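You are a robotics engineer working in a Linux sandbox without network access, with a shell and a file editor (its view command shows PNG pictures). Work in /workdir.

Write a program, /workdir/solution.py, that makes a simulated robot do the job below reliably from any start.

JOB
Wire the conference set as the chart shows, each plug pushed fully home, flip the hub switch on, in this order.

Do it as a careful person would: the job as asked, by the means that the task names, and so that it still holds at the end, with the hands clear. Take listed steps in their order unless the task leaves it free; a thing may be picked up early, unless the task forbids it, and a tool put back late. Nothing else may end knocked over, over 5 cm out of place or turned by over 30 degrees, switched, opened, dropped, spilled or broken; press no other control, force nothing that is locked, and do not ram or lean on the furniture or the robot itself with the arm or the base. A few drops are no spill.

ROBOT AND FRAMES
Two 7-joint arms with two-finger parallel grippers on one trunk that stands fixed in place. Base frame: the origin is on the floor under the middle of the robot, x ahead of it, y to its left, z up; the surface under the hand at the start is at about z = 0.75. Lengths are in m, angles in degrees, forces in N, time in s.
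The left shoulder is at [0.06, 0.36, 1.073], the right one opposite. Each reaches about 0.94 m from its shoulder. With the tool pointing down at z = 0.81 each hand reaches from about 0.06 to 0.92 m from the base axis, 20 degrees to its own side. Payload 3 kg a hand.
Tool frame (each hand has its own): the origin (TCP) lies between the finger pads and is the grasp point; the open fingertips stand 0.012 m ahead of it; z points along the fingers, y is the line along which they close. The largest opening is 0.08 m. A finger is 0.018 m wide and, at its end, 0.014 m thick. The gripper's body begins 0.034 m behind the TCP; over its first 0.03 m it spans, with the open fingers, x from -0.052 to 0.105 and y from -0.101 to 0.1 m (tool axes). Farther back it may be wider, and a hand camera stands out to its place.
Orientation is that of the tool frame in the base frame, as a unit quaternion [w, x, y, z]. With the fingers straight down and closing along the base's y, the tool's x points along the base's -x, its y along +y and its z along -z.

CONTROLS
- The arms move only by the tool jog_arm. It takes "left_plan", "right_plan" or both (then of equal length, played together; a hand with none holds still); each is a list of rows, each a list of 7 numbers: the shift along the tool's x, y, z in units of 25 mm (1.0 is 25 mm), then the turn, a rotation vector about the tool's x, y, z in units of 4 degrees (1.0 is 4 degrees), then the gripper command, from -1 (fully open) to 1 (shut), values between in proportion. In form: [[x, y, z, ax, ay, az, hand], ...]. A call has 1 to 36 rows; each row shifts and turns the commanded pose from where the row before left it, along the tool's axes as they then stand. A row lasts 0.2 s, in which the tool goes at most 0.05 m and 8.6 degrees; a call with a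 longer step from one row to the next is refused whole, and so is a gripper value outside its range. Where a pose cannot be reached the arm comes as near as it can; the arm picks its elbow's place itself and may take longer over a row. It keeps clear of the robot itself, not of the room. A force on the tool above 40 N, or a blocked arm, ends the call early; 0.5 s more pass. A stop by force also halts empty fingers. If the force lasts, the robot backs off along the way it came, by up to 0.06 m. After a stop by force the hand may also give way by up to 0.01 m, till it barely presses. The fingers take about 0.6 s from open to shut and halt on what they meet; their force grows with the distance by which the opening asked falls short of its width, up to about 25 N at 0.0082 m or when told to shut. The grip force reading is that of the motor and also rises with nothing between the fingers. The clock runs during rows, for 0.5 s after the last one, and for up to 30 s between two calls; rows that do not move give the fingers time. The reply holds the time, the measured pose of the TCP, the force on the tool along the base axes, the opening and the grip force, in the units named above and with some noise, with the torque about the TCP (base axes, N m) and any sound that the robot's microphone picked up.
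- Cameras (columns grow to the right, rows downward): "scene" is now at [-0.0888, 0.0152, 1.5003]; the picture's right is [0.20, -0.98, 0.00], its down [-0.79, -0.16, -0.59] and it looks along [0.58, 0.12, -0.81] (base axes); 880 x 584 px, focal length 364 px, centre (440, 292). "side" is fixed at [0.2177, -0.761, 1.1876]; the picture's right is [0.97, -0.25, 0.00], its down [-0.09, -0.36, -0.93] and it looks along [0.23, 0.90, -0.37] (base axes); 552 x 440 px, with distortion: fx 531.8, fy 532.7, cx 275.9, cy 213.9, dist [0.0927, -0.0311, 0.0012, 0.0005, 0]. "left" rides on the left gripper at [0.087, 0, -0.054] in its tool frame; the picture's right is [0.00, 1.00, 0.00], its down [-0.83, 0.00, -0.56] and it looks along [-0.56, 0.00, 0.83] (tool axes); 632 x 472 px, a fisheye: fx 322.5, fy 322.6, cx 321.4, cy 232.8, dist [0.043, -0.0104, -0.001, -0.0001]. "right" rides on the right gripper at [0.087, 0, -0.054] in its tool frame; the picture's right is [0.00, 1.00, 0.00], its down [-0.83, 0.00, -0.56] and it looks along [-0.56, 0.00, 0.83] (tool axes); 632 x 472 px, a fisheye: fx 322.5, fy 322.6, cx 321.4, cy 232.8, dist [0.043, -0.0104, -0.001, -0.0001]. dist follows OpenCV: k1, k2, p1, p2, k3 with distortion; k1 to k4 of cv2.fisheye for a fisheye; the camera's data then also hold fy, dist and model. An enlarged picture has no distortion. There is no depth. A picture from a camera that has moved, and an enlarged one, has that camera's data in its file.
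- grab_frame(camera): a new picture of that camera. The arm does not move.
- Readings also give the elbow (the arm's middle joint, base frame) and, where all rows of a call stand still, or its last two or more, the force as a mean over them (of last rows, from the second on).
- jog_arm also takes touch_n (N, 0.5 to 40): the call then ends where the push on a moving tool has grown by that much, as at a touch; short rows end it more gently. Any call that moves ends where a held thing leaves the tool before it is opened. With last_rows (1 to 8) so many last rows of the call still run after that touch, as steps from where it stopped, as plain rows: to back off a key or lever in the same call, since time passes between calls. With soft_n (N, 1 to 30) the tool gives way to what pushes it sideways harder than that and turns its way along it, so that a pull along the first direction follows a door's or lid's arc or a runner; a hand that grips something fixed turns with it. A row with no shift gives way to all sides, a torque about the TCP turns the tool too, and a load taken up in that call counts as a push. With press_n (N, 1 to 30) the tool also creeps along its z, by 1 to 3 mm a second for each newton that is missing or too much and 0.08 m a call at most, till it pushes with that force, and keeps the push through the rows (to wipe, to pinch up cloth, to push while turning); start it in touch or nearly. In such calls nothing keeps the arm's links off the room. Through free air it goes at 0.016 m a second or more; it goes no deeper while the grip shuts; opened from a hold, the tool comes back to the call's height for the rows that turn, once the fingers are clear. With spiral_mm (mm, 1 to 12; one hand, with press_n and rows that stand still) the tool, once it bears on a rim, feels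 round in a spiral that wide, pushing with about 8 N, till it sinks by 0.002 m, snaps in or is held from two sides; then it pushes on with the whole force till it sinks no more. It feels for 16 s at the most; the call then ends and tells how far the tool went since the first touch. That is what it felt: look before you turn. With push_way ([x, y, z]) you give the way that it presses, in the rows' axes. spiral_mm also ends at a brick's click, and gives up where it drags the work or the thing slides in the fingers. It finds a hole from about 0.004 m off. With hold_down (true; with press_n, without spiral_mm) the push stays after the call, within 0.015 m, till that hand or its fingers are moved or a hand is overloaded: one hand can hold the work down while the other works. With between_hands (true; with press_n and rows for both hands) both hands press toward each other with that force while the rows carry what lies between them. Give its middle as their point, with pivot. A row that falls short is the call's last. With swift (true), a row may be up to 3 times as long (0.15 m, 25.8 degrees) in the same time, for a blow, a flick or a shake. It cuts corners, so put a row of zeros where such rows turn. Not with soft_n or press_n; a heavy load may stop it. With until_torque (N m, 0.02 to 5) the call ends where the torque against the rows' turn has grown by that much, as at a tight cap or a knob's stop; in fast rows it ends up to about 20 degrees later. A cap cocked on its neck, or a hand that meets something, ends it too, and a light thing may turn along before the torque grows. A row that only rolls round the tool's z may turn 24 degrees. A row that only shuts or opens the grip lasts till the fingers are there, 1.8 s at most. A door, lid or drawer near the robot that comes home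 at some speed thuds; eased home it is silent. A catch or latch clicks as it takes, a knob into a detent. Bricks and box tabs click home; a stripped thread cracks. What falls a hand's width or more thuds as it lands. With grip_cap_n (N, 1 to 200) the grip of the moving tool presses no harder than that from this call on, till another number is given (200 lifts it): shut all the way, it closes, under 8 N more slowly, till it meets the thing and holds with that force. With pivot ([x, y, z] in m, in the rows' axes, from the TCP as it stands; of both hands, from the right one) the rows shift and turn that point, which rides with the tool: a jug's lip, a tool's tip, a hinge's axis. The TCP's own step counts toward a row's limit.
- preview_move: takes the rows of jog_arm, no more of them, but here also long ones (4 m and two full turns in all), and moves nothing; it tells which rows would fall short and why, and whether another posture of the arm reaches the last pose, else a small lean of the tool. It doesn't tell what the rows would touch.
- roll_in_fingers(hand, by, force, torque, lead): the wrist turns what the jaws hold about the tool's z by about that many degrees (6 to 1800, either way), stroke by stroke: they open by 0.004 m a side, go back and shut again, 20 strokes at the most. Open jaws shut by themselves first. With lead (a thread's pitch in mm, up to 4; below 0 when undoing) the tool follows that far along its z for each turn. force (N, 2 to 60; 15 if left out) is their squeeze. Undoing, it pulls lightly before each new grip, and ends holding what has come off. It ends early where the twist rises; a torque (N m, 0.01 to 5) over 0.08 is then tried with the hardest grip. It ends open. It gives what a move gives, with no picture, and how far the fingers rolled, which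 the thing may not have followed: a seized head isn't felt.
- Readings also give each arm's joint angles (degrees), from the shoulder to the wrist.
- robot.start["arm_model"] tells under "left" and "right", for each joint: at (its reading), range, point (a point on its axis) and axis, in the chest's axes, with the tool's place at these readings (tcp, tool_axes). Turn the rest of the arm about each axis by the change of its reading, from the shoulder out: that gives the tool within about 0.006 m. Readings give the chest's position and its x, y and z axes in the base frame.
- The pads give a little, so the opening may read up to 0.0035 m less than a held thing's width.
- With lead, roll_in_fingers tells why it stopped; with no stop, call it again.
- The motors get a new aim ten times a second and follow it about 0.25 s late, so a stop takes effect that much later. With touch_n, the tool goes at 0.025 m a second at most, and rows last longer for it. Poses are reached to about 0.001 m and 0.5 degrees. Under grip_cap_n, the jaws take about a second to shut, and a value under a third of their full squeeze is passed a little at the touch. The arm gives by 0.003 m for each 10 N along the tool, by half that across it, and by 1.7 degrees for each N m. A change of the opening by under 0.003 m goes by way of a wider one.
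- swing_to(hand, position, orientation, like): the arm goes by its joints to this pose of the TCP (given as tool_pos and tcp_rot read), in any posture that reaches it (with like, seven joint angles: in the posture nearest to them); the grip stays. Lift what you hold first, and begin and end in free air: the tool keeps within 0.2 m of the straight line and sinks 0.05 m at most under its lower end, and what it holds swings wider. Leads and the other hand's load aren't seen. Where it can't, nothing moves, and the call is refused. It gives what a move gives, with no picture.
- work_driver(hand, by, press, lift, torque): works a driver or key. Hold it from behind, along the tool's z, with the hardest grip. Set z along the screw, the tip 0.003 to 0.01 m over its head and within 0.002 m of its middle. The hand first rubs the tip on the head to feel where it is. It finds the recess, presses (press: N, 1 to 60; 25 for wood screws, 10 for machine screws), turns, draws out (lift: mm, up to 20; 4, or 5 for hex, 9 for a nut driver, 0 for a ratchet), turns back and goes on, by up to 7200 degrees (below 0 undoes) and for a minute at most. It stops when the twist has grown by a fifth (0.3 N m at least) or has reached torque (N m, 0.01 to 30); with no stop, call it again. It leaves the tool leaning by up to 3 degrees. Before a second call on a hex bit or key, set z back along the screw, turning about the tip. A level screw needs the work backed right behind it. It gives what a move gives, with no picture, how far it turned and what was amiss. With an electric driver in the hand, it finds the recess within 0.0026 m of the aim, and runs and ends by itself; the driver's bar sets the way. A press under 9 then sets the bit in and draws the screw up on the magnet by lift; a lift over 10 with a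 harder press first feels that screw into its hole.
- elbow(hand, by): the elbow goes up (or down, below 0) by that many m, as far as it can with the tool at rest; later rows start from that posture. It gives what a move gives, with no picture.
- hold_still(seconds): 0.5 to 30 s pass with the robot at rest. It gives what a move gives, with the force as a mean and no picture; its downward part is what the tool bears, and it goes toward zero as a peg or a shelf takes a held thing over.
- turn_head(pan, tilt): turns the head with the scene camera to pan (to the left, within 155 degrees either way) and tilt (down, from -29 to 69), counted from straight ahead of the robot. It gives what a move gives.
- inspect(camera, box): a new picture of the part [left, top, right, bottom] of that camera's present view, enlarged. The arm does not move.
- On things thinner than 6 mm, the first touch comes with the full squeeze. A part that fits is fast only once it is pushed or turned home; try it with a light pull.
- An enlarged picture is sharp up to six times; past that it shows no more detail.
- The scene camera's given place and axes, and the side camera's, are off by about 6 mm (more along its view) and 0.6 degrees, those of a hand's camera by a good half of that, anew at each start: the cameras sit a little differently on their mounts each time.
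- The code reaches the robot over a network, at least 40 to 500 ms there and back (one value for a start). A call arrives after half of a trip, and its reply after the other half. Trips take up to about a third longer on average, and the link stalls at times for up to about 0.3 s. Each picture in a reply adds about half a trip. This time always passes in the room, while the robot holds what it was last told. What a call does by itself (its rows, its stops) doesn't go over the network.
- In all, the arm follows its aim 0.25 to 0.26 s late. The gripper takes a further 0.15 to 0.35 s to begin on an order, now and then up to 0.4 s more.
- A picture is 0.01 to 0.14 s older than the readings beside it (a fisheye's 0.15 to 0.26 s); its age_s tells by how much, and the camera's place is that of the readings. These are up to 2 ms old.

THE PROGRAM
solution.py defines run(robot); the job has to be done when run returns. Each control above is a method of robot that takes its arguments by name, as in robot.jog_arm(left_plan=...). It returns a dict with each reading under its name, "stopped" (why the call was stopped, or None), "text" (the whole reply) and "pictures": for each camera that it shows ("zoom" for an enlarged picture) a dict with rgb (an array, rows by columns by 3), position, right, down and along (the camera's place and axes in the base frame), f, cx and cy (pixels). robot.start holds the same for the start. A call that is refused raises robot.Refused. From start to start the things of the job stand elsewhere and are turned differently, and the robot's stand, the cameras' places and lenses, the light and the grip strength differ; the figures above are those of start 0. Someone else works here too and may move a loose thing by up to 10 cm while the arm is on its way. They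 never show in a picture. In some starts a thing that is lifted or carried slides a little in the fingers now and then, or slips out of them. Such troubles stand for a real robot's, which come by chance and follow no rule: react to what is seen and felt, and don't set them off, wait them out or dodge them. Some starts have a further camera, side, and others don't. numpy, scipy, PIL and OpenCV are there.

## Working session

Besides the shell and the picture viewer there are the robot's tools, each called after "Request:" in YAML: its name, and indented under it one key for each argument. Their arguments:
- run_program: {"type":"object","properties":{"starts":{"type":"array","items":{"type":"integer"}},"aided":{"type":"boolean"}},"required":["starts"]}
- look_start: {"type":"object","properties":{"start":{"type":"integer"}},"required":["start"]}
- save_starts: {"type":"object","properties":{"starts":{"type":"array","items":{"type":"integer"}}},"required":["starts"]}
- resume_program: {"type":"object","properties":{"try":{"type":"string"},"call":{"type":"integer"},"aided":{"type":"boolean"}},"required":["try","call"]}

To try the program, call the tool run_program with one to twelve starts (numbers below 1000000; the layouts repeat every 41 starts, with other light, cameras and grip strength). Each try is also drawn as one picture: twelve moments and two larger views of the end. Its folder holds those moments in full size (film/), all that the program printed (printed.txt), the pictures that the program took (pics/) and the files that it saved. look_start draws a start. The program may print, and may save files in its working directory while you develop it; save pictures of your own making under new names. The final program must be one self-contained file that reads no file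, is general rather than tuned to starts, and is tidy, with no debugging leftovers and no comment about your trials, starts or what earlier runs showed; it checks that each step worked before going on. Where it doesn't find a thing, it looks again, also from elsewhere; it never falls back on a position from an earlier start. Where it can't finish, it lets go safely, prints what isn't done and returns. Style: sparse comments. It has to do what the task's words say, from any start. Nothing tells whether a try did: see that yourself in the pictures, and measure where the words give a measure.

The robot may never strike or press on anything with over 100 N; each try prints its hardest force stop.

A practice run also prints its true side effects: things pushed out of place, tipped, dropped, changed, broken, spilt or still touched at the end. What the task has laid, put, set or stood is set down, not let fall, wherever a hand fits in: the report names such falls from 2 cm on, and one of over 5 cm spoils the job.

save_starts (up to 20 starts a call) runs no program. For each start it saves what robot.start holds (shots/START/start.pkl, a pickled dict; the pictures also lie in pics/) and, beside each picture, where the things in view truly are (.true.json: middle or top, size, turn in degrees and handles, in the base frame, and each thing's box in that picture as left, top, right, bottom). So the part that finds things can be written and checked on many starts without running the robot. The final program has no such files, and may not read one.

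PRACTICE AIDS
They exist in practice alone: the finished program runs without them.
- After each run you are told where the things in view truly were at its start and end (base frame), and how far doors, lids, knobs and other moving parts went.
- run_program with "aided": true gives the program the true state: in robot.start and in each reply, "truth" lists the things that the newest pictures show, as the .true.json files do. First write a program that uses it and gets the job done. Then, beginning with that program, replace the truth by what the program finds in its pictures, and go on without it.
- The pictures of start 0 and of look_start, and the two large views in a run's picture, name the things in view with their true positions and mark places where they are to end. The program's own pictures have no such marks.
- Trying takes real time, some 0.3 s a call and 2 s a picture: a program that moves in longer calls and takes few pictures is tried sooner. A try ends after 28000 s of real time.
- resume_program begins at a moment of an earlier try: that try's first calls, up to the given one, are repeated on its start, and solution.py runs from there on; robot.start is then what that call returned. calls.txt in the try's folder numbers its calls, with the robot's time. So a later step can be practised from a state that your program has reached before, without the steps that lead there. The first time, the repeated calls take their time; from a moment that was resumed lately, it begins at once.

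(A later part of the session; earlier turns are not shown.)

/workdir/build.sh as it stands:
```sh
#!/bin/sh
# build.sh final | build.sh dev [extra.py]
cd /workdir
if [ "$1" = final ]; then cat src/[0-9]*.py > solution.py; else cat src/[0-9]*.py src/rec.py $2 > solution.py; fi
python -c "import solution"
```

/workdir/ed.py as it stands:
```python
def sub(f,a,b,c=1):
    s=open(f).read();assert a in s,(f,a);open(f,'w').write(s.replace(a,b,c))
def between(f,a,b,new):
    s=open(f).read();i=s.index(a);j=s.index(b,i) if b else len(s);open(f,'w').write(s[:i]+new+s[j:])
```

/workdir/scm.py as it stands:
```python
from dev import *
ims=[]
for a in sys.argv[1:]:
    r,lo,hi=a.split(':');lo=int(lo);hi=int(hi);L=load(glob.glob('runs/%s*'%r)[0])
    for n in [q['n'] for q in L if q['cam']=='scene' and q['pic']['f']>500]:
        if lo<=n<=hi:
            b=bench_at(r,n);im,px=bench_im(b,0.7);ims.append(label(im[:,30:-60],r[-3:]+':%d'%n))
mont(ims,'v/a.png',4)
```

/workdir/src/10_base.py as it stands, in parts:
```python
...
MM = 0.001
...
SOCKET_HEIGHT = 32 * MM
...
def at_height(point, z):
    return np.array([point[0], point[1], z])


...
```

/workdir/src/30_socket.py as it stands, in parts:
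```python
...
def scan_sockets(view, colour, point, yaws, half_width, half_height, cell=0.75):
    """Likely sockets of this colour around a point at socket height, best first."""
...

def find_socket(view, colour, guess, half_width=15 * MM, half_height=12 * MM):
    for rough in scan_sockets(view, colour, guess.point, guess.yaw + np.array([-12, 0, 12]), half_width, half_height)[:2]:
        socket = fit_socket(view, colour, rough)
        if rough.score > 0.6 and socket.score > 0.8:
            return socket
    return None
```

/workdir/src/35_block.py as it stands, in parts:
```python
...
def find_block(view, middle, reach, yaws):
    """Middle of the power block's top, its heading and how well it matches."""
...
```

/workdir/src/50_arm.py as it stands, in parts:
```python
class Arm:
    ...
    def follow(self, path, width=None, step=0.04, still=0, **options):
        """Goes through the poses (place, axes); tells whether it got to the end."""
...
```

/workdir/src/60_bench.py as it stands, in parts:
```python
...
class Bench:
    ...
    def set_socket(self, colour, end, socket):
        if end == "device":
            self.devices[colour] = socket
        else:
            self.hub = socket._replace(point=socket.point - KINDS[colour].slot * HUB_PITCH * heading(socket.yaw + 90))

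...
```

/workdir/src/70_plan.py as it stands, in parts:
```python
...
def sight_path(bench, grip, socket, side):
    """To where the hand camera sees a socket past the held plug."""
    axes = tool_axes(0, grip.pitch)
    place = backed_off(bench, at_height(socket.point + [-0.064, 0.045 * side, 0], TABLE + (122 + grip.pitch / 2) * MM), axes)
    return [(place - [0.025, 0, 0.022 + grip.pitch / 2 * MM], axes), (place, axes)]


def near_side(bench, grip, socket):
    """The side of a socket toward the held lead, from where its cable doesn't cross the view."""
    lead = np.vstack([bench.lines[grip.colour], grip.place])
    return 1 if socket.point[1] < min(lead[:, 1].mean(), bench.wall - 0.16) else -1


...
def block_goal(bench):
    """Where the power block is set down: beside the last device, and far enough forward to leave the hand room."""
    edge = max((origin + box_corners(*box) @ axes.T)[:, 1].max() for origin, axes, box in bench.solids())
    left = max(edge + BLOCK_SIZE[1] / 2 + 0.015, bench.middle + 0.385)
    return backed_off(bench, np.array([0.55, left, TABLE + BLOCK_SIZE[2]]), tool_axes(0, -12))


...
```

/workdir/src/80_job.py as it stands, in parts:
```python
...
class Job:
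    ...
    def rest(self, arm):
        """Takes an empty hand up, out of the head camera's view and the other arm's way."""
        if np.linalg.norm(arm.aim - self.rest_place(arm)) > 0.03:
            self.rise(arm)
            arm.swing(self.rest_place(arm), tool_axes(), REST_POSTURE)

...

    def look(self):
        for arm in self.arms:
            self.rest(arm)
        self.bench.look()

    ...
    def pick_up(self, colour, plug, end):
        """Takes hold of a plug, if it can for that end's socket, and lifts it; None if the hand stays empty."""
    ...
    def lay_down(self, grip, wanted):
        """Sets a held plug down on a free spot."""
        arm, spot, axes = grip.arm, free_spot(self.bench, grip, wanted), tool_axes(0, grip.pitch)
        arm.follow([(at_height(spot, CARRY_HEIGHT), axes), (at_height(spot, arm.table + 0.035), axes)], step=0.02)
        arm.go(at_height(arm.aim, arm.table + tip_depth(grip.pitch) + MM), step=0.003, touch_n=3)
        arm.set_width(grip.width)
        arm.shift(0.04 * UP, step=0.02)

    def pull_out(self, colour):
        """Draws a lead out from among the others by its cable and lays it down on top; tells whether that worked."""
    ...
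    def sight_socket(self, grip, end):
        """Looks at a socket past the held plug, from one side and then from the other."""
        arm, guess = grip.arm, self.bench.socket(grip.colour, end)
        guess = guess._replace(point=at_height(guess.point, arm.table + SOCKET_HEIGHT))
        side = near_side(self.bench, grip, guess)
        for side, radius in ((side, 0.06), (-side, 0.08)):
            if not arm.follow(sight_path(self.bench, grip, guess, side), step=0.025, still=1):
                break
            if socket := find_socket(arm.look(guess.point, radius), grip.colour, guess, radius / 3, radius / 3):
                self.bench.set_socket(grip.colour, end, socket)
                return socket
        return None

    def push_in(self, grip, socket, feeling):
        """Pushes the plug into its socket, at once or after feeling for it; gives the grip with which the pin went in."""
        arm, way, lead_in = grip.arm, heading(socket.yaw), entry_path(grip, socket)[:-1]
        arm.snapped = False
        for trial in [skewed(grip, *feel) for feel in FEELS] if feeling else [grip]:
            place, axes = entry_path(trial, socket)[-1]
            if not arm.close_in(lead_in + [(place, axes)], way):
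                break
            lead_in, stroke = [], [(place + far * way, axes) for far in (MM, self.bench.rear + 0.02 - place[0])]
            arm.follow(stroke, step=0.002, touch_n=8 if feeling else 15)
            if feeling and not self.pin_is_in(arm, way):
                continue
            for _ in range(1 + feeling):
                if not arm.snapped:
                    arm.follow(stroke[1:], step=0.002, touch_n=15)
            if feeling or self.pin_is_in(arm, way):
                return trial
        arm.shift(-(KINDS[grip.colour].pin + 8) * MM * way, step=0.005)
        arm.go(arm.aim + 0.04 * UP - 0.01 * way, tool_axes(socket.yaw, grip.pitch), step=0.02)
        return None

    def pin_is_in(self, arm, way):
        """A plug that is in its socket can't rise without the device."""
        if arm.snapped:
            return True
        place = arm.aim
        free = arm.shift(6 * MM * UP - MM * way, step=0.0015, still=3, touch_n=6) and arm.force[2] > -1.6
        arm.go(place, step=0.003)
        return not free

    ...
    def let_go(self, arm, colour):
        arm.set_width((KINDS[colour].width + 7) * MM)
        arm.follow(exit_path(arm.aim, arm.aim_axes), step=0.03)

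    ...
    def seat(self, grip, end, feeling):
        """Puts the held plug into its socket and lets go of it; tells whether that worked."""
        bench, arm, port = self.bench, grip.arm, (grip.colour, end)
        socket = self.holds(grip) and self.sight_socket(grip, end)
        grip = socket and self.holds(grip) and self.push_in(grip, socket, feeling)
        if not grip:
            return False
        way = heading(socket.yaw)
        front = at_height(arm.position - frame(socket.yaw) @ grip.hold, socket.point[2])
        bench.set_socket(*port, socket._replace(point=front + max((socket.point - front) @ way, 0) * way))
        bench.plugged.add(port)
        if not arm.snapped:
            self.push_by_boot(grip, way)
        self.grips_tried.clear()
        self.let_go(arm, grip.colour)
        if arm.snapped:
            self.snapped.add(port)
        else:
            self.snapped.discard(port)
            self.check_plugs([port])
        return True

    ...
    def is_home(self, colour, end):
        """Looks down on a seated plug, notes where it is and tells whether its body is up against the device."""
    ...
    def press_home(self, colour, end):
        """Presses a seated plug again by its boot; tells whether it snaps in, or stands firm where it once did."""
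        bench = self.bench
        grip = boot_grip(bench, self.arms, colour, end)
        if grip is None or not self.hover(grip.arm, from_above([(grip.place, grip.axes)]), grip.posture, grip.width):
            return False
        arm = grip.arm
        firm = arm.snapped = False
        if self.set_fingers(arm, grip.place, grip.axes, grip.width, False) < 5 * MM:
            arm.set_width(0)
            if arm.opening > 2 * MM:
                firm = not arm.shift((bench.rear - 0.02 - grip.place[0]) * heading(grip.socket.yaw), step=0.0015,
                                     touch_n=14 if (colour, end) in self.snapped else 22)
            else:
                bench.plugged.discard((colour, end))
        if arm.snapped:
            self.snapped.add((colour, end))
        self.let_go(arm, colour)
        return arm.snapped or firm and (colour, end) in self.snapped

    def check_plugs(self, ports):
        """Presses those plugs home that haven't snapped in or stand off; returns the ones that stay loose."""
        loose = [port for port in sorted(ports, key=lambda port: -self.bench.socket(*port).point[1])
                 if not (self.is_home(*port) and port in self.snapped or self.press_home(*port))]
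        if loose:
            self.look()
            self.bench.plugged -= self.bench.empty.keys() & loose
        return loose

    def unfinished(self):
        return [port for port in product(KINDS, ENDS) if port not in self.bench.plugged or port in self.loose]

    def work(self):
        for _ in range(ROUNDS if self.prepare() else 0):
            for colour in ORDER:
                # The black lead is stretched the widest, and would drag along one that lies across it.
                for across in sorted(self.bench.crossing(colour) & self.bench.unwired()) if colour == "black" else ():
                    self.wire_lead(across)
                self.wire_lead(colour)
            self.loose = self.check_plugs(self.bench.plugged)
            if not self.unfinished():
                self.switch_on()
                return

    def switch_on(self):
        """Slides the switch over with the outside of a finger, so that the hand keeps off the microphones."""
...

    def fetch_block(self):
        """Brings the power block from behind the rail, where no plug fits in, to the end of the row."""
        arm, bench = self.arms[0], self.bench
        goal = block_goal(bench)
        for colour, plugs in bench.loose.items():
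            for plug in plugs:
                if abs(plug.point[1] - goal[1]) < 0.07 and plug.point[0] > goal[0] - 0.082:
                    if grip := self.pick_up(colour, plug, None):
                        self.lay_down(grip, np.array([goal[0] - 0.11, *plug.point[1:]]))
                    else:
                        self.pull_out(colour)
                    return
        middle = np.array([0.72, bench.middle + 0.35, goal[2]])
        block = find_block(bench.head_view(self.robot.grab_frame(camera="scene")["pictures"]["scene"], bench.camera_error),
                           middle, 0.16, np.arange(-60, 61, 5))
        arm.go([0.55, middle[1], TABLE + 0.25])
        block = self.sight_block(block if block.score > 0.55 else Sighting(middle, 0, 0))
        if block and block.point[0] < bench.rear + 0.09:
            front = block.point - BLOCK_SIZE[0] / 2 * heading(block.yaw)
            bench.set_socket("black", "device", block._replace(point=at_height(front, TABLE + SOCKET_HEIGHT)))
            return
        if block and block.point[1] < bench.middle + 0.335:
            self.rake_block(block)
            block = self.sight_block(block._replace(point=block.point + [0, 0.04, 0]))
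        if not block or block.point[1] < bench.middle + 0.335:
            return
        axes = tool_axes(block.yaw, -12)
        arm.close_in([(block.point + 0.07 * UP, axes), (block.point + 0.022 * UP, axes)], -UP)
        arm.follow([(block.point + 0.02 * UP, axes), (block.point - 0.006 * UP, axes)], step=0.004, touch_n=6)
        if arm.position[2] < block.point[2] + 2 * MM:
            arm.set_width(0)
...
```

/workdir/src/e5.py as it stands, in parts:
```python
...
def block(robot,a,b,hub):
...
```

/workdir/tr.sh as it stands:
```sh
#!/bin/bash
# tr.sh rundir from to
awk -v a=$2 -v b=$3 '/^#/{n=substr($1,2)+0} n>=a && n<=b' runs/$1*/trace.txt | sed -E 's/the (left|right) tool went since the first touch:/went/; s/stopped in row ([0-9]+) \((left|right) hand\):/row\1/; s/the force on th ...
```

View /workdir/v/a.png

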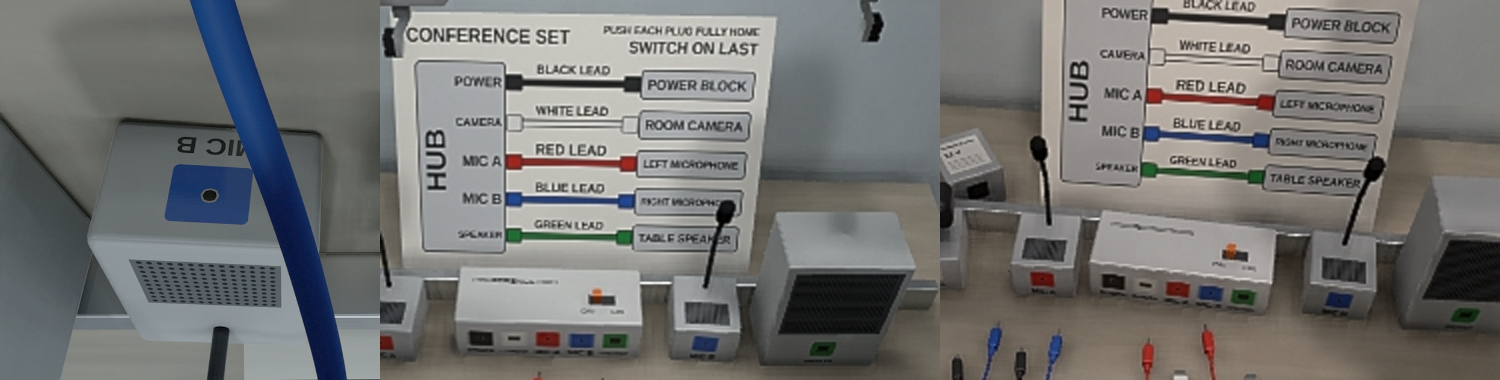

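```bash
cd /workdir && python - <<'E'
from ed import *
f='src/80_job.py'
sub(f,'''    def look(self):
        for arm in self.arms:
            self.rest(arm)''','''    def look(self):
        for arm in sorted(self.arms, key=lambda arm: arm.aim[2]):
            self.rest(arm)''')
between(f,'''        """Looks at a socket past the held plug''','''    def push_in''','''        """Looks at a socket past the held plug, and from the other side too if the cable is in the way."""
        arm, guess = grip.arm, self.bench.socket(grip.colour, end)
        best = guess = guess._replace(point=at_height(guess.point, arm.table + SOCKET_HEIGHT), score=0)
        side = near_side(self.bench, grip, guess)
        for side, radius in ((side, 0.06), (-side, 0.08)):
            if best.score > 0.94 or not arm.follow(sight_path(self.bench, grip, guess, side), step=0.025, still=1):
                break
            socket = find_socket(arm.look(guess.point, radius), grip.colour, guess, radius / 3)
            if socket and socket.score > best.score:
                self.bench.set_socket(grip.colour, end, best := socket)
        return best if best.score else None

''')
between(f,'''    def check_plugs''','''    def unfinished''','''    def secure(self, port):
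        """Presses a plug that hasn't snapped in or stands off; a device that turns under the push takes several goes."""
        for pressed in range(3):
            if port in self.bench.plugged and (self.is_home(*port) and (pressed or port in self.snapped)
                                               or self.press_home(*port)):
                self.snapped.add(port)
                return True
        return False

''')
sub(f,'''            self.check_plugs([port])''','''            self.secure(port)''')
sub(f,'''            self.loose = self.check_plugs(self.bench.plugged)''','''            ports = sorted(self.bench.plugged, key=lambda port: -self.bench.socket(*port).point[1])
            self.loose = [port for port in ports if not self.secure(port)]''')
sub(f,'''                self.switch_on()
                return
''','''                self.switch_on()
                return
            self.look()
''')
sub(f,'''        if arm.snapped:
            self.snapped.add((colour, end))
        self.let_go(arm, colour)''','''        self.let_go(arm, colour)''')
between(f,'''        goal = block_goal(bench)
        for colour''','''        block = find_block(bench.head''','''        goal = block_goal(bench)
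        middle = np.array([0.72, bench.middle + 0.35, goal[2]])
''')
sub(f,'''        if block and block.point[1] < bench.middle + 0.335:
            self.rake_block''','''        if not block or self.clear_away(goal):
            return
        if block.point[1] < bench.middle + 0.335:
            self.rake_block''')
sub(f,'''    def fetch_block(self):''','''    def clear_away(self, goal):
        """Moves a plug that lies where the block is to stand; tells whether there was one."""
        for colour, plugs in self.bench.loose.items():
            for plug in plugs:
                if abs(plug.point[1] - goal[1]) < 0.07 and plug.point[0] > goal[0] - 0.082:
                    self.rest(self.arms[0])
                    if grip := self.pick_up(colour, plug, None):
                        self.lay_down(grip, np.array([goal[0] - 0.11, *plug.point[1:]]))
                    else:
                        self.pull_out(colour)
                    return True
        return False

    def fetch_block(self):''')
sub('src/30_socket.py','''def find_socket(view, colour, guess, half_width=15 * MM, half_height=12 * MM):
    for rough in scan_sockets(view, colour, guess.point, guess.yaw + np.array([-12, 0, 12]), half_width, half_height)[:2]:''','''def find_socket(view, colour, guess, reach):
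    for rough in scan_sockets(view, colour, guess.point, guess.yaw + np.array([-12, 0, 12]), reach, reach)[:2]:''')
E
grep -n "find_socket" *.py src/[0-9]*.py | grep -v solution; ./tr.sh 035_start83 42 88 | grep -E '>' | cut -c1-150; python scm.py 035_start83:40:90 035_start89:180:260 035_start96:160:230
```

```text
t18.py:8:        if '> find_socket' in l and 'None' not in l: cur=[l];
src/30_socket.py:86:def find_socket(view, colour, guess, reach):
src/80_job.py:173:            socket = find_socket(arm.look(guess.point, radius), grip.colour, guess, radius / 3)
 > bench 45 plugged 2 empty 7 [2, 2, 0, 2, 2]
 > best_grip black Grip(l [491. 450.] yaw 1 p0 roll 0 style (True, 0, 0) hold [-18. 0. 6.3])
 > fit_plug black S([493.5 450.7] 0.0 0.49)
 > best_grip black Grip(l [490. 451.] yaw -0 p0 roll 0 style (True, 0, 0) hold [-18. 0. 6.3])
 > pick_up black Grip(l [490. 451.] yaw -0 p0 roll 0 style (True, 0, 0) hold [-18. 0. 7.8])
 > lay_down None
 > fetch_block None
 > bench 59 plugged 2 empty 7 [2, 2, 0, 2, 2]
 > best_grip black Grip(l [487. 378.] yaw -0 p8 roll 0 style (True, 8, 0) hold [-22. 0. 7.3])
 > fit_plug black S([493.9 379.2] -1.0 0.50)
 > best_grip black Grip(l [486. 379.] yaw -1 p8 roll 0 style (True, 8, 0) hold [-22. 0. 7.3])
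 > pick_up black Grip(l [486. 380.] yaw -1 p8 roll 0 style (True, 8, 0) hold [-22. 0. 8.3])
 > lay_down None
 > fetch_block None
 > bench 73 plugged 2 empty 7 [2, 2, 0, 2, 2]
 > find_block S([629.8 466.3] 18.0 0.84)
 > find_block S([627.5 467.1] 18.0 0.81)
 > fetch_block None
 > bench 80 plugged 2 empty 7 [2, 2, 0, 2, 2]
 > best_grip black device Grip(l [439. 449.] yaw 5 p8 roll 0 style (False, 8, 0) hold [-22. 0. 7.3])
 > fit_plug black S([444.9 451. ] 3.5 0.55)
 > best_grip black device Grip(l [437. 451.] yaw 4 p8 roll 0 style (False, 8, 0) hold [-22. 0. 7.3])
 > pick_up black device Grip(l [437. 451.] yaw 4 p8 roll 0 style (False, 8, 0) hold [-22. 0. 8.3])
 > find_socket black S([586. 453.9] 18.0 0.99)
```

View /workdir/v/a.png

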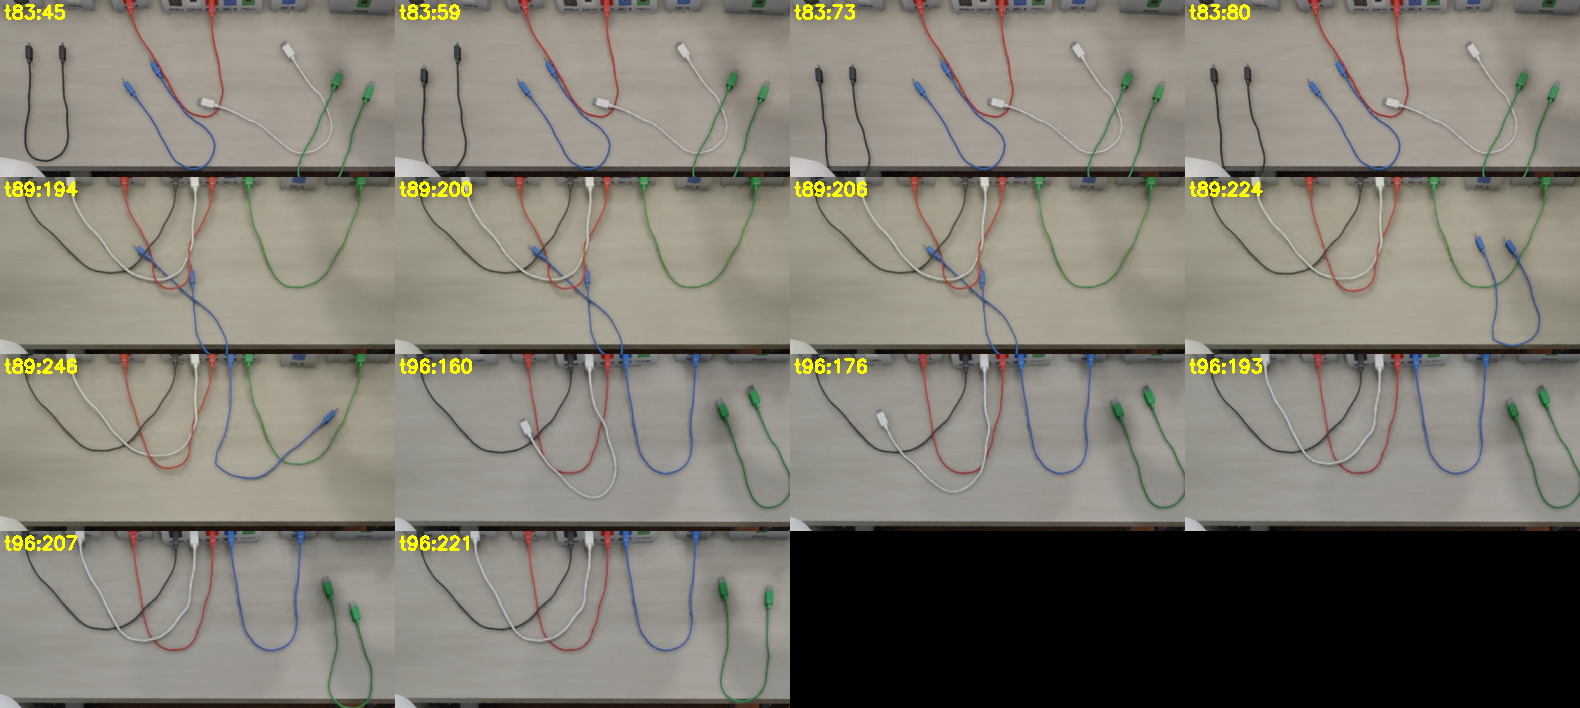

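```bash
cd /workdir && ./tr.sh 035_start89 176 194 | cut -c1-190; grep -h -E "held|left the|thud|pop" runs/03[3-5]*/trace.txt | cut -c1-160
```

```text
#176 370.9 l rest [ 449.6 369.8 1219.7] F [-0.6, 0.4, -1.1] w 0.0229 [ 0 -30 -1 127 0 84 -1] e363 
#177 372.9 r rest [ 449.7 -330.8 1219.7] F [-0.5, -0.3, -0.4] w 0.0232 [ 1 -30 3 127 1 83 3] e-357 
 > bench 178 plugged 8 empty 4 [0, 0, 0, 2, 0]
 > best_tow blue Tow(r [(283, 112, 762, 83), (292, 73, 840, 83), (332, 21, 996, 83), (470, -5, 1063, 90), (233, -5, 810, 90)])
#179 378.3 r hover [282.3 112.2 979.7] F [-0.6, 1.3, 0.4] w 0.0232 [ 78 2 -14 130 1 48 -18] e-269 [ 91 2 -26 130 1 48 -19]
#180 379.8 r hover [281.9 111.7 841.7] F [0.4, -0.8, 0.5] w 0.0144 [ 75 19 -10 133 7 29 -22] e-192 
 > fit_cable blue S([284.6 111.9] 85.6 0.97)
#182 381.9 r set_fingers [285.1 111.8 777.8] F [0.4, -0.1, 0.1] w 0.0144 
#183 384.9 r set_fingers [284.4 111.8 762.3] F [-0.6, 0.6, 0.5] w 0.0144 touch
#184 385.8 r set_fingers [284.5 111.9 762.3] F [0.1, 0.0, 0.1] w 0.0144 
#185 386.9 r pull_out [284.5 111.9 762.3] F [-0.5, 0.5, 0.1] w 0.0027 
#186 394.8 r pull_out [313.9 45. 922.7] F [0.1, -0.1, 0.2] w 0.0027 
#187 402.6 r pull_out [ 420.4 3.3 1037.8] F [-0.6, -0.4, -0.4] w 0.0027 
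#188 405.7 r pull_out [ 471.9 -7.2 1063.3] F [-0.3, 0.2, -0.2] w 0.0027 
#189 413.4 r pull_out [235.3 -7.5 810.5] F [0.3, 0.0, -0.8] w 0.0027 
#190 415.1 r pull_out [235.3 -7.3 810.6] F [-0.6, -0.4, -0.4] w 0.0703 
#191 416.4 r pull_out [234.8 -7.4 850.4] F [0.9, 0.4, 0.7] w 0.0703 
 > pull_out blue True
#192 417.7 r rise [235. -7.9 980.1] F [-0.5, -0.6, 0.1] w 0.0703 
#193 420.6 r rest [ 450.2 -330.8 1219.9] F [0.4, -0.2, 0.3] w 0.0703 [ 1 -30 2 126 1 84 3] e-357 
 > bench 194 plugged 8 empty 4 [0, 0, 0, 2, 0]
 > best_grip blue device Grip(r [387. 63.] yaw 3 p8 roll 0 style (False, 8, 0) hold [-22. 0. 7.3])
#245 519.8 l rest [ 449.5  365.6 1220.2] F [-0.9, 0.0, -0.5] w 0.0704 [  0 -30  -1 127   0  84  -1] e362  heard: pop, thud
```

```bash
cd /workdir && ./build.sh dev
```

```text
(no output)
```

Request:
run_program:
  starts: [84,87,88,90,95,99,100,85]

```text
start 84: the program ran to its end; ended at 554 s after 274 calls; force stops 0; side effects: none; picture: runs/036_start84/film.png
truly, at the start (base frame, m): black lead middle [0.344, 0.358, 0.752]; black plug middle [0.477, 0.4, 0.756], turned -88.0 degrees; black plug middle [0.48, 0.328, 0.756], turned -88.0 degrees; white lead middle [0.358, -0.125, 0.752]; white plug middle [0.495, -0.096, 0.755], turned -93.0 degrees; white plug middle [0.491, -0.168, 0.755], turned -93.0 degrees; red lead middle [0.36, 0.027, 0.753]; red plug middle [0.496, 0.067, 0.756], turned -88.0 degrees; red plug middle [0.498, -0.005, 0.756], turned -89.0 degrees; blue lead middle [0.333, 0.114, 0.753]; blue plug middle [0.448, 0.198, 0.756], turned -68.0 degrees; blue plug middle [0.473, 0.13, 0.756], turned -68.0 degrees; green lead middle [0.302, -0.367, 0.752]; green plug middle [0.405, -0.27, 0.756], turned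 -62.0 degrees; green plug middle [0.44, -0.334, 0.756], turned -62.0 degrees; hub switch middle [0.611, -0.038, 0.814], slid to 0.0 (shut 0.0, open 0.012)
truly, at the end (base frame, m): black lead middle [0.463, 0.253, 0.764]; black plug middle [0.579, 0.408, 0.782], turned -90.0 degrees; black plug middle [0.572, 0.094, 0.782], turned -93.0 degrees; white lead middle [0.45, 0.192, 0.765]; white plug middle [0.575, 0.306, 0.782], turned -97.0 degrees; white plug middle [0.569, 0.057, 0.781], turned -94.0 degrees; red lead middle [0.444, 0.1, 0.762]; red plug middle [0.581, 0.199, 0.782], turned -88.0 degrees; red plug middle [0.57, 0.018, 0.782], turned -93.0 degrees; blue lead middle [0.439, -0.086, 0.763]; blue plug middle [0.569, -0.02, 0.782], turned -93.0 degrees; blue plug middle [0.579, -0.157, 0.781], turned -94.0 degrees; green lead middle [0.45, -0.185, 0.763]; green plug middle [0.566, -0.058, 0.782], turned -92.0 degrees; green plug middle [0.581, -0.313, 0.782], turned -92.0 degrees; hub switch middle [0.616, -0.05, 0.814], slid to 0.012 (shut 0.0, open 0.012)
truly, parts that move: hub switch slides from 0 (shut) to 12 (open) mm: 0 at the start, 0 to 12 on the way, 12 at the end
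18:red in | 34:red in | 50:bla in | 67:bla in | 83:whi [STOP 84 rise he held thing left the tool; the commanded po] 95:whi in | 111:whi .in | push_by_boot 133:gre in | 149:gre in | 170:pull-blu 180:blu- 190:blu- 207:pull-blu 218:blu in | 233:blu in | bla55/-0.3 whi86/-0.3 red89/0.0 bla46/-0.0 whi84/0.4 red88/0.2 blu88/0.3 gre84/0.1 blu87/0.4 gre84/0.2 All ten plugs are home and the hub is switched on.
clock 554.1 calls 274

start 87: the program ran to its end; ended at 469 s after 218 calls; force stops 1, the hardest at 40 N; side effects: none; picture: runs/036_start87/film.png
truly, at the start (base frame, m): black lead middle [0.3, 0.285, 0.752]; black plug middle [0.417, 0.363, 0.756], turned -71.0 degrees; black plug middle [0.44, 0.295, 0.756], turned -71.0 degrees; white lead middle [0.322, -0.115, 0.752]; white plug middle [0.456, -0.077, 0.755], turned -89.0 degrees; white plug middle [0.457, -0.149, 0.755], turned -89.0 degrees; red lead middle [0.385, 0.01, 0.752]; red plug middle [0.524, 0.036, 0.756], turned -93.0 degrees; red plug middle [0.519, -0.036, 0.756], turned -90.0 degrees; blue lead middle [0.346, 0.029, 0.754]; blue plug middle [0.437, 0.138, 0.756], turned -58.0 degrees; blue plug middle [0.478, 0.078, 0.756], turned -60.0 degrees; green lead middle [0.383, -0.362, 0.752]; green plug middle [0.48, -0.258, 0.756], turned -58.0 degrees; green plug middle [0.518, -0.319, 0.756], turned -58.0 degrees; hub switch middle [0.617, -0.048, 0.814], slid to 0.0 (shut 0.0, open 0.012)
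truly, at the end (base frame, m): black lead middle [0.462, 0.241, 0.764]; black plug middle [0.578, 0.399, 0.782], turned -91.0 degrees; black plug middle [0.567, 0.082, 0.782], turned -89.0 degrees; white lead middle [0.449, 0.167, 0.765]; white plug middle [0.578, 0.284, 0.782], turned -89.0 degrees; white plug middle [0.568, 0.044, 0.782], turned -89.0 degrees; red lead middle [0.443, 0.094, 0.762]; red plug middle [0.576, 0.192, 0.782], turned -100.0 degrees; red plug middle [0.571, 0.006, 0.782], turned -89.0 degrees; blue lead middle [0.442, -0.107, 0.765]; blue plug middle [0.571, -0.032, 0.782], turned -89.0 degrees; blue plug middle [0.581, -0.172, 0.782], turned -91.0 degrees; green lead middle [0.447, -0.184, 0.763]; green plug middle [0.571, -0.07, 0.782], turned -89.0 degrees; green plug middle [0.58, -0.292, 0.782], turned -88.0 degrees; hub switch middle [0.62, -0.06, 0.814], slid to 0.012 (shut 0.0, open 0.012)
truly, parts that move: hub switch slides from 0 (shut) to 12 (open) mm: 0 at the start, 0 to 12 on the way, 12 at the end
19:red in | 35:red in | [STOP 48 set_fingers  limit at 40 ] 51:bla in | 66:bla in | 81:whi in | 96:whi in | 112:gre in | 127:gre in | 150:pull-blu 161:blu in | 177:blu in | bla45/-0.2 whi87/0.3 red86/0.0 bla36/-0.1 whi84/0.1 red90/-0.1 blu89/-0.1 gre85/-0.1 blu88/0.2 gre83/0.1 All ten plugs are home and the hub is switched on.
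clock 468.4 calls 218

start 88: the program ran to its end; ended at 516 s after 216 calls; force stops 0; side effects: none; picture: runs/036_start88/film.png
truly, at the start (base frame, m): black lead middle [0.294, 0.327, 0.752]; black plug middle [0.428, 0.37, 0.756], turned -87.0 degrees; black plug middle [0.43, 0.297, 0.756], turned -87.0 degrees; white lead middle [0.402, -0.028, 0.752]; white plug middle [0.541, -0.046, 0.755], turned -110.0 degrees; white plug middle [0.513, -0.111, 0.755], turned -111.0 degrees; red lead middle [0.356, 0.038, 0.754]; red plug middle [0.497, 0.092, 0.756], turned -79.0 degrees; red plug middle [0.483, 0.04, 0.756], turned -74.0 degrees; blue lead middle [0.379, 0.259, 0.753]; blue plug middle [0.52, 0.251, 0.756], turned -107.0 degrees; blue plug middle [0.499, 0.182, 0.756], turned -107.0 degrees; green lead middle [0.384, -0.202, 0.752]; green plug middle [0.523, -0.226, 0.756], turned -115.0 degrees; green plug middle [0.493, -0.292, 0.756], turned -115.0 degrees; hub switch middle [0.61, 0.059, 0.814], slid to 0.0 (shut 0.0, open 0.012)
truly, at the end (base frame, m): black lead middle [0.39, 0.4, 0.762]; black plug middle [0.577, 0.514, 0.782], turned -92.0 degrees; black plug middle [0.373, 0.25, 0.756], turned -57.0 degrees; white lead middle [0.402, -0.03, 0.752]; white plug middle [0.541, -0.046, 0.755], turned -110.0 degrees; white plug middle [0.513, -0.111, 0.755], turned -111.0 degrees; red lead middle [0.44, 0.207, 0.766]; red plug middle [0.577, 0.29, 0.782], turned -96.0 degrees; red plug middle [0.569, 0.116, 0.782], turned -96.0 degrees; blue lead middle [0.441, -0.004, 0.764]; blue plug middle [0.565, 0.079, 0.782], turned -96.0 degrees; blue plug middle [0.581, -0.067, 0.782], turned -90.0 degrees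; green lead middle [0.384, -0.202, 0.752]; green plug middle [0.523, -0.226, 0.756], turned -115.0 degrees; green plug middle [0.493, -0.292, 0.756], turned -115.0 degrees; hub switch middle [0.612, 0.058, 0.814], slid to 0.0 (shut 0.0, open 0.012)
truly, parts that move: hub switch slides from 0 (shut) to 12 (open) mm: 0 at the start, 0 to 0 on the way, 0 at the end
19:red .in | push_by_boot red85/3.3 [RESNAP 42 red] press_home 53:red in | 76:pull-blu 87:blu~relay lay_down 101:blu in | 112:blu- 118:blu- 133:pull-blu 143:blu in | REFUSED 153 swing_to it found no way there; nothing moved
REFUSED 154 swing_to it found no way there; nothing moved
REFUSED 155 swing_to it found no way there; nothing moved
169:pull-bla 177:bla- 188:bla in | 200:bla- 208:bla- 212:pull-bla-FAIL 213:pull-bla-FAIL ABORT
clock 511.8 calls 213

start 90: the program ran to its end; ended at 481 s after 250 calls; force stops 0; side effects: none; picture: runs/036_start90/film.png
truly, at the start (base frame, m): black lead middle [0.345, 0.395, 0.752]; black plug middle [0.482, 0.367, 0.756], turned -116.0 degrees; black plug middle [0.449, 0.303, 0.756], turned -116.0 degrees; white lead middle [0.342, -0.085, 0.752]; white plug middle [0.479, -0.061, 0.755], turned -95.0 degrees; white plug middle [0.473, -0.133, 0.755], turned -95.0 degrees; red lead middle [0.367, 0.053, 0.752]; red plug middle [0.507, 0.079, 0.756], turned -94.0 degrees; red plug middle [0.501, 0.007, 0.756], turned -94.0 degrees; blue lead middle [0.313, 0.19, 0.752]; blue plug middle [0.454, 0.18, 0.756], turned -109.0 degrees; blue plug middle [0.431, 0.111, 0.756], turned -109.0 degrees; green lead middle [0.303, -0.321, 0.752]; green plug middle [0.422, -0.245, 0.756], turned -72.0 degrees; green plug middle [0.445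, -0.313, 0.756], turned -72.0 degrees; hub switch middle [0.617, -0.033, 0.814], slid to 0.0 (shut 0.0, open 0.012)
truly, at the end (base frame, m): black lead middle [0.465, 0.261, 0.764]; black plug middle [0.575, 0.414, 0.782], turned -97.0 degrees; black plug middle [0.576, 0.099, 0.782], turned -92.0 degrees; white lead middle [0.453, 0.187, 0.764]; white plug middle [0.578, 0.309, 0.781], turned -89.0 degrees; white plug middle [0.574, 0.061, 0.782], turned -93.0 degrees; red lead middle [0.444, 0.102, 0.762]; red plug middle [0.579, 0.191, 0.782], turned -86.0 degrees; red plug middle [0.575, 0.023, 0.782], turned -93.0 degrees; blue lead middle [0.441, -0.067, 0.764]; blue plug middle [0.573, -0.015, 0.782], turned -93.0 degrees; blue plug middle [0.575, -0.148, 0.782], turned -109.0 degrees; green lead middle [0.452, -0.18, 0.763]; green plug middle [0.57, -0.053, 0.782], turned -93.0 degrees; green plug middle [0.581, -0.307, 0.782], turned -91.0 degrees; hub switch middle [0.62, -0.045, 0.814], slid to 0.012 (shut 0.0, open 0.012)
truly, parts that move: hub switch slides from 0 (shut) to 12 (open) mm: 0 at the start, 0 to 12 on the way, 12 at the end
19:red in | 34:red in | 49:bla in | 64:bla in | 79:whi in | 90:whi- 96:whi- 111:pull-whi 121:whi in | 136:gre .in | push_by_boot 158:gre in | 184:pull-blu 195:blu in | 210:blu in | bla49/-0.1 whi87/0.4 red87/0.1 bla50/0.1 whi76/-0.1 red88/0.2 blu88/0.3 gre83/0.4 blu84/0.3 gre85/0.2 All ten plugs are home and the hub is switched on.
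clock 481.0 calls 250

start 95: the program ran to its end; ended at 645 s after 287 calls; force stops 0; side effects: none; picture: runs/036_start95/film.png
truly, at the start (base frame, m): black lead middle [0.38, 0.292, 0.752]; black plug middle [0.515, 0.326, 0.756], turned -91.0 degrees; black plug middle [0.514, 0.254, 0.756], turned -91.0 degrees; white lead middle [0.307, -0.086, 0.753]; white plug middle [0.439, -0.075, 0.755], turned -101.0 degrees; white plug middle [0.439, -0.151, 0.755], turned -110.0 degrees; red lead middle [0.382, -0.073, 0.753]; red plug middle [0.513, -0.017, 0.756], turned -82.0 degrees; red plug middle [0.522, -0.088, 0.756], turned -86.0 degrees; blue lead middle [0.358, 0.114, 0.752]; blue plug middle [0.47, 0.201, 0.756], turned -67.0 degrees; blue plug middle [0.498, 0.135, 0.756], turned -67.0 degrees; green lead middle [0.364, -0.287, 0.752]; green plug middle [0.504, -0.267, 0.756], turned -97.0 degrees; green plug middle [0.496, -0.339, 0.756], turned -97.0 degrees; hub switch middle [0.626, -0.034, 0.814], slid to 0.0 (shut 0.0, open 0.012)
truly, at the end (base frame, m): black lead middle [0.464, 0.247, 0.764]; black plug middle [0.579, 0.403, 0.782], turned -90.0 degrees; black plug middle [0.575, 0.096, 0.782], turned -89.0 degrees; white lead middle [0.454, 0.185, 0.765]; white plug middle [0.579, 0.307, 0.782], turned -89.0 degrees; white plug middle [0.575, 0.057, 0.782], turned -89.0 degrees; red lead middle [0.445, 0.077, 0.762]; red plug middle [0.575, 0.18, 0.782], turned -74.0 degrees; red plug middle [0.578, 0.02, 0.782], turned -89.0 degrees; blue lead middle [0.444, -0.078, 0.764]; blue plug middle [0.579, -0.018, 0.782], turned -90.0 degrees; blue plug middle [0.578, -0.159, 0.782], turned -96.0 degrees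; green lead middle [0.454, -0.176, 0.763]; green plug middle [0.579, -0.056, 0.782], turned -89.0 degrees; green plug middle [0.581, -0.298, 0.782], turned -90.0 degrees; hub switch middle [0.628, -0.046, 0.814], slid to 0.012 (shut 0.0, open 0.012)
truly, parts that move: hub switch slides from 0 (shut) to 12 (open) mm: 0 at the start, 0 to 12 on the way, 12 at the end
19:red in | 35:red in | fetch_block 75:bla in | 90:bla in | 112:pull-whi 119:whi- 125:whi- 142:pull-whi 152:whi in | 167:whi in | 182:gre in | 198:gre in | 221:pull-blu 232:blu in | 247:blu in | bla54/-0.3 whi86/0.3 red84/0.1 bla47/0.2 whi83/0.1 red90/0.1 blu90/0.3 gre86/0.2 blu85/0.4 gre84/0.1 All ten plugs are home and the hub is switched on.
clock 645.2 calls 287

start 99: the program ran to its end; ended at 464 s after 223 calls; force stops 0; side effects: none; picture: runs/036_start99/film.png
truly, at the start (base frame, m): black lead middle [0.295, 0.304, 0.752]; black plug middle [0.418, 0.372, 0.756], turned -76.0 degrees; black plug middle [0.435, 0.302, 0.756], turned -76.0 degrees; white lead middle [0.368, -0.154, 0.752]; white plug middle [0.49, -0.085, 0.755], turned -76.0 degrees; white plug middle [0.507, -0.154, 0.755], turned -78.0 degrees; red lead middle [0.344, 0.042, 0.752]; red plug middle [0.485, 0.05, 0.756], turned -101.0 degrees; red plug middle [0.471, -0.02, 0.756], turned -101.0 degrees; blue lead middle [0.36, 0.202, 0.752]; blue plug middle [0.502, 0.206, 0.756], turned -103.0 degrees; blue plug middle [0.485, 0.136, 0.756], turned -104.0 degrees; green lead middle [0.324, -0.25, 0.753]; green plug middle [0.465, -0.232, 0.756], turned -97.0 degrees; green plug middle [0.454, -0.299, 0.756], turned -103.0 degrees; hub switch middle [0.614, -0.039, 0.814], slid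 to 0.0 (shut 0.0, open 0.012)
truly, at the end (base frame, m): black lead middle [0.454, 0.242, 0.764]; black plug middle [0.564, 0.399, 0.782], turned -84.0 degrees; black plug middle [0.573, 0.094, 0.782], turned -93.0 degrees; white lead middle [0.448, 0.173, 0.765]; white plug middle [0.575, 0.293, 0.782], turned -83.0 degrees; white plug middle [0.57, 0.055, 0.782], turned -93.0 degrees; red lead middle [0.443, 0.095, 0.762]; red plug middle [0.581, 0.177, 0.782], turned -90.0 degrees; red plug middle [0.571, 0.017, 0.782], turned -93.0 degrees; blue lead middle [0.441, -0.101, 0.764]; blue plug middle [0.569, -0.02, 0.782], turned -93.0 degrees; blue plug middle [0.581, -0.166, 0.782], turned -92.0 degrees; green lead middle [0.449, -0.185, 0.763]; green plug middle [0.567, -0.058, 0.782], turned -93.0 degrees; green plug middle [0.581, -0.303, 0.782], turned -90.0 degrees; hub switch middle [0.616, -0.051, 0.814], slid to 0.012 (shut 0.0, open 0.012)
truly, parts that move: hub switch slides from 0 (shut) to 12 (open) mm: 0 at the start, 0 to 12 on the way, 12 at the end
19:red in | 34:red in | 49:bla in | 64:bla in | 81:whi in | 97:whi .in | push_by_boot 119:gre in | 135:gre in | 157:pull-blu 168:blu in | 183:blu in | bla45/-0.1 whi83/0.3 red89/0.2 bla46/0.1 whi82/0.8 red87/0.2 blu87/0.1 gre83/0.0 blu87/0.1 gre84/-0.1 All ten plugs are home and the hub is switched on.
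clock 464.2 calls 223

start 100: the program ran to its end; ended at 579 s after 303 calls; force stops 0; side effects: none; picture: runs/036_start100/film.png
truly, at the start (base frame, m): black lead middle [0.285, 0.274, 0.751]; black plug middle [0.419, 0.319, 0.756], turned -86.0 degrees; black plug middle [0.42, 0.25, 0.756], turned -90.0 degrees; white lead middle [0.397, -0.14, 0.752]; white plug middle [0.529, -0.094, 0.755], turned -86.0 degrees; white plug middle [0.535, -0.166, 0.755], turned -86.0 degrees; red lead middle [0.375, 0.05, 0.752]; red plug middle [0.516, 0.059, 0.756], turned -101.0 degrees; red plug middle [0.503, -0.012, 0.756], turned -101.0 degrees; blue lead middle [0.32, 0.209, 0.752]; blue plug middle [0.459, 0.179, 0.756], turned -116.0 degrees; blue plug middle [0.426, 0.115, 0.756], turned -117.0 degrees; green lead middle [0.381, -0.319, 0.752]; green plug middle [0.51, -0.26, 0.756], turned -80.0 degrees; green plug middle [0.522, -0.331, 0.756], turned -80.0 degrees; hub switch middle [0.629, -0.041, 0.814], slid to 0.0 (shut 0.0, open 0.012)
truly, at the end (base frame, m): black lead middle [0.465, 0.244, 0.763]; black plug middle [0.578, 0.401, 0.781], turned -87.0 degrees; black plug middle [0.578, 0.09, 0.782], turned -96.0 degrees; white lead middle [0.447, 0.184, 0.759]; white plug middle [0.575, 0.291, 0.782], turned -94.0 degrees; white plug middle [0.569, 0.053, 0.755], turned -106.0 degrees; red lead middle [0.452, 0.079, 0.764]; red plug middle [0.581, 0.185, 0.782], turned -89.0 degrees; red plug middle [0.581, 0.012, 0.782], turned -90.0 degrees; blue lead middle [0.415, -0.008, 0.762]; blue plug middle [0.581, -0.025, 0.782], turned -91.0 degrees; blue plug middle [0.44, 0.021, 0.76], turned -24.0 degrees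; green lead middle [0.381, -0.319, 0.752]; green plug middle [0.51, -0.26, 0.756], turned -80.0 degrees; green plug middle [0.522, -0.331, 0.756], turned -80.0 degrees; hub switch middle [0.63, -0.042, 0.814], slid to 0.0 (shut 0.0, open 0.012)
truly, parts that move: hub switch slides from 0 (shut) to 12 (open) mm: 0 at the start, 0 to 0 on the way, 0 at the end
18:red in | 34:red in | 58:pull-blu 69:blu~relay lay_down 84:blu .FAIL | lay_down 108:blu in | 125:blu .FAIL | lay_down 154:pull-blu-FAIL 170:pull-blu-FAIL 186:pull-blu 201:pull-blu-FAIL 208:blu- 218:bla .in | push_by_boot 240:bla in | 256:whi in | 272:whi .in | push_by_boot whi25/6.7 press_home 303:whi- ABORT
clock 579.1 calls 303

start 85: the program ran to its end; ended at 434 s after 225 calls; force stops 0; side effects: none; picture: runs/036_start85/film.png
truly, at the start (base frame, m): black lead middle [0.351, 0.347, 0.752]; black plug middle [0.486, 0.31, 0.756], turned -120.0 degrees; black plug middle [0.45, 0.248, 0.756], turned -120.0 degrees; white lead middle [0.369, -0.249, 0.752]; white plug middle [0.473, -0.156, 0.755], turned -63.0 degrees; white plug middle [0.505, -0.221, 0.755], turned -63.0 degrees; red lead middle [0.4, 0.003, 0.752]; red plug middle [0.541, 0.024, 0.756], turned -96.0 degrees; red plug middle [0.533, -0.048, 0.756], turned -96.0 degrees; blue lead middle [0.363, 0.157, 0.752]; blue plug middle [0.503, 0.176, 0.756], turned -97.0 degrees; blue plug middle [0.494, 0.105, 0.756], turned -97.0 degrees; green lead middle [0.381, -0.384, 0.752]; green plug middle [0.482, -0.284, 0.756], turned -60.0 degrees; green plug middle [0.518, -0.347, 0.756], turned -60.0 degrees; hub switch middle [0.629, -0.041, 0.814], slid to 0.0 (shut 0.0, open 0.012)
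truly, at the end (base frame, m): black lead middle [0.46, 0.231, 0.764]; black plug middle [0.574, 0.386, 0.782], turned -79.0 degrees; black plug middle [0.579, 0.089, 0.782], turned -90.0 degrees; white lead middle [0.455, 0.175, 0.766]; white plug middle [0.579, 0.298, 0.782], turned -90.0 degrees; white plug middle [0.579, 0.051, 0.782], turned -90.0 degrees; red lead middle [0.449, 0.104, 0.763]; red plug middle [0.58, 0.2, 0.782], turned -92.0 degrees; red plug middle [0.581, 0.013, 0.782], turned -90.0 degrees; blue lead middle [0.447, -0.099, 0.765]; blue plug middle [0.581, -0.025, 0.782], turned -90.0 degrees; blue plug middle [0.581, -0.167, 0.782], turned -91.0 degrees; green lead middle [0.453, -0.178, 0.763]; green plug middle [0.581, -0.063, 0.782], turned -90.0 degrees; green plug middle [0.579, -0.296, 0.782], turned -88.0 degrees; hub switch middle [0.63, -0.053, 0.814], slid to 0.012 (shut 0.0, open 0.012)
truly, parts that move: hub switch slides from 0 (shut) to 12 (open) mm: 0 at the start, 0 to 12 on the way, 12 at the end
19:red in | 34:red in | 49:bla in | 64:bla in | 80:whi in | 96:whi in | 111:gre .in | push_by_boot 133:gre in | 157:pull-blu 169:blu in | 185:blu in | bla48/0.1 whi88/0.0 red88/0.3 bla48/0.2 whi87/0.0 red90/0.1 blu89/0.2 gre85/0.4 blu88/0.3 gre83/0.1 All ten plugs are home and the hub is switched on.
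clock 433.8 calls 225
```

```bash
cd /workdir; python scm.py 036_start88:10:215; ./tr.sh 036_start88 170 215 | grep -E '>|set_fing|pick_up' | cut -c1-170
```

```text
 > bench 173 plugged 4 empty 6 [2, 2, 0, 0, 2]
 > best_grip black hub Grip(r [371. 246.] yaw 54 p0 roll 0 style (False, 0, 0) hold [-18. 0. 6.3])
 > fit_plug black S([378. 237.4] 48.5 0.03)
 > pick_up black hub None
 > bench 181 plugged 4 empty 6 [2, 2, 0, 0, 2]
 > best_grip black device Grip(l [395. 373.] yaw 14 p0 roll 0 style (False, 0, 0) hold [-18. 0. 6.3])
 > fit_plug black S([396.5 373.9] 12.5 0.48)
 > best_grip black device Grip(l [393. 373.] yaw 12 p0 roll 0 style (False, 0, 0) hold [-18. 0. 6.3])
#185 453.1 l set_fingers [393.6 372.8 778.2] F [0.3, -0.9, 0.5] w 0.0223 
#186 455.6 l set_fingers [393. 373.3 763.3] F [-0.6, -0.2, -0.2] w 0.0223 
#187 457.2 l pick_up [392.9 373.3 763.3] F [0.1, -0.1, -1.0] w 0.0108 
#188 459.4 l pick_up [393.6 373.8 825.9] F [0.5, -0.3, -0.4] w 0.0108 
 > pick_up black device Grip(l [393. 373.] yaw 12 p0 roll 0 style (False, 0, 0) hold [-18. 0. 7.1])
 > find_socket black S([588.5 513.3] -1.8 0.99)
 > pin_is_in True
 > push_in Grip(l [393. 373.] yaw 12 p0 roll 0 style (False, 0, 0) hold [-18. 0. 7.1])
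 > bench 196 plugged 5 empty 6 [1, 2, 0, 0, 2]
 > best_grip black hub Grip(r [371. 248.] yaw 54 p0 roll 0 style (False, 0, 0) hold [-18. 0. 6.3])
 > fit_plug black S([387.6 246.7] 39.0 0.03)
 > pick_up black hub None
 > bench 204 plugged 5 empty 6 [1, 2, 0, 0, 2]
 > best_grip black hub Grip(r [371. 248.] yaw 54 p0 roll 0 style (False, 0, 0) hold [-18. 0. 6.3])
 > fit_plug black S([378.3 237.8] 48.0 0.02)
 > pick_up black hub None
 > bench 212 plugged 5 empty 6 [1, 2, 0, 0, 2]
 > best_tow black None
 > pull_out black False
 > bench 213 plugged 5 empty 6 [1, 2, 0, 0, 2]
 > best_tow black None
 > pull_out black False
```

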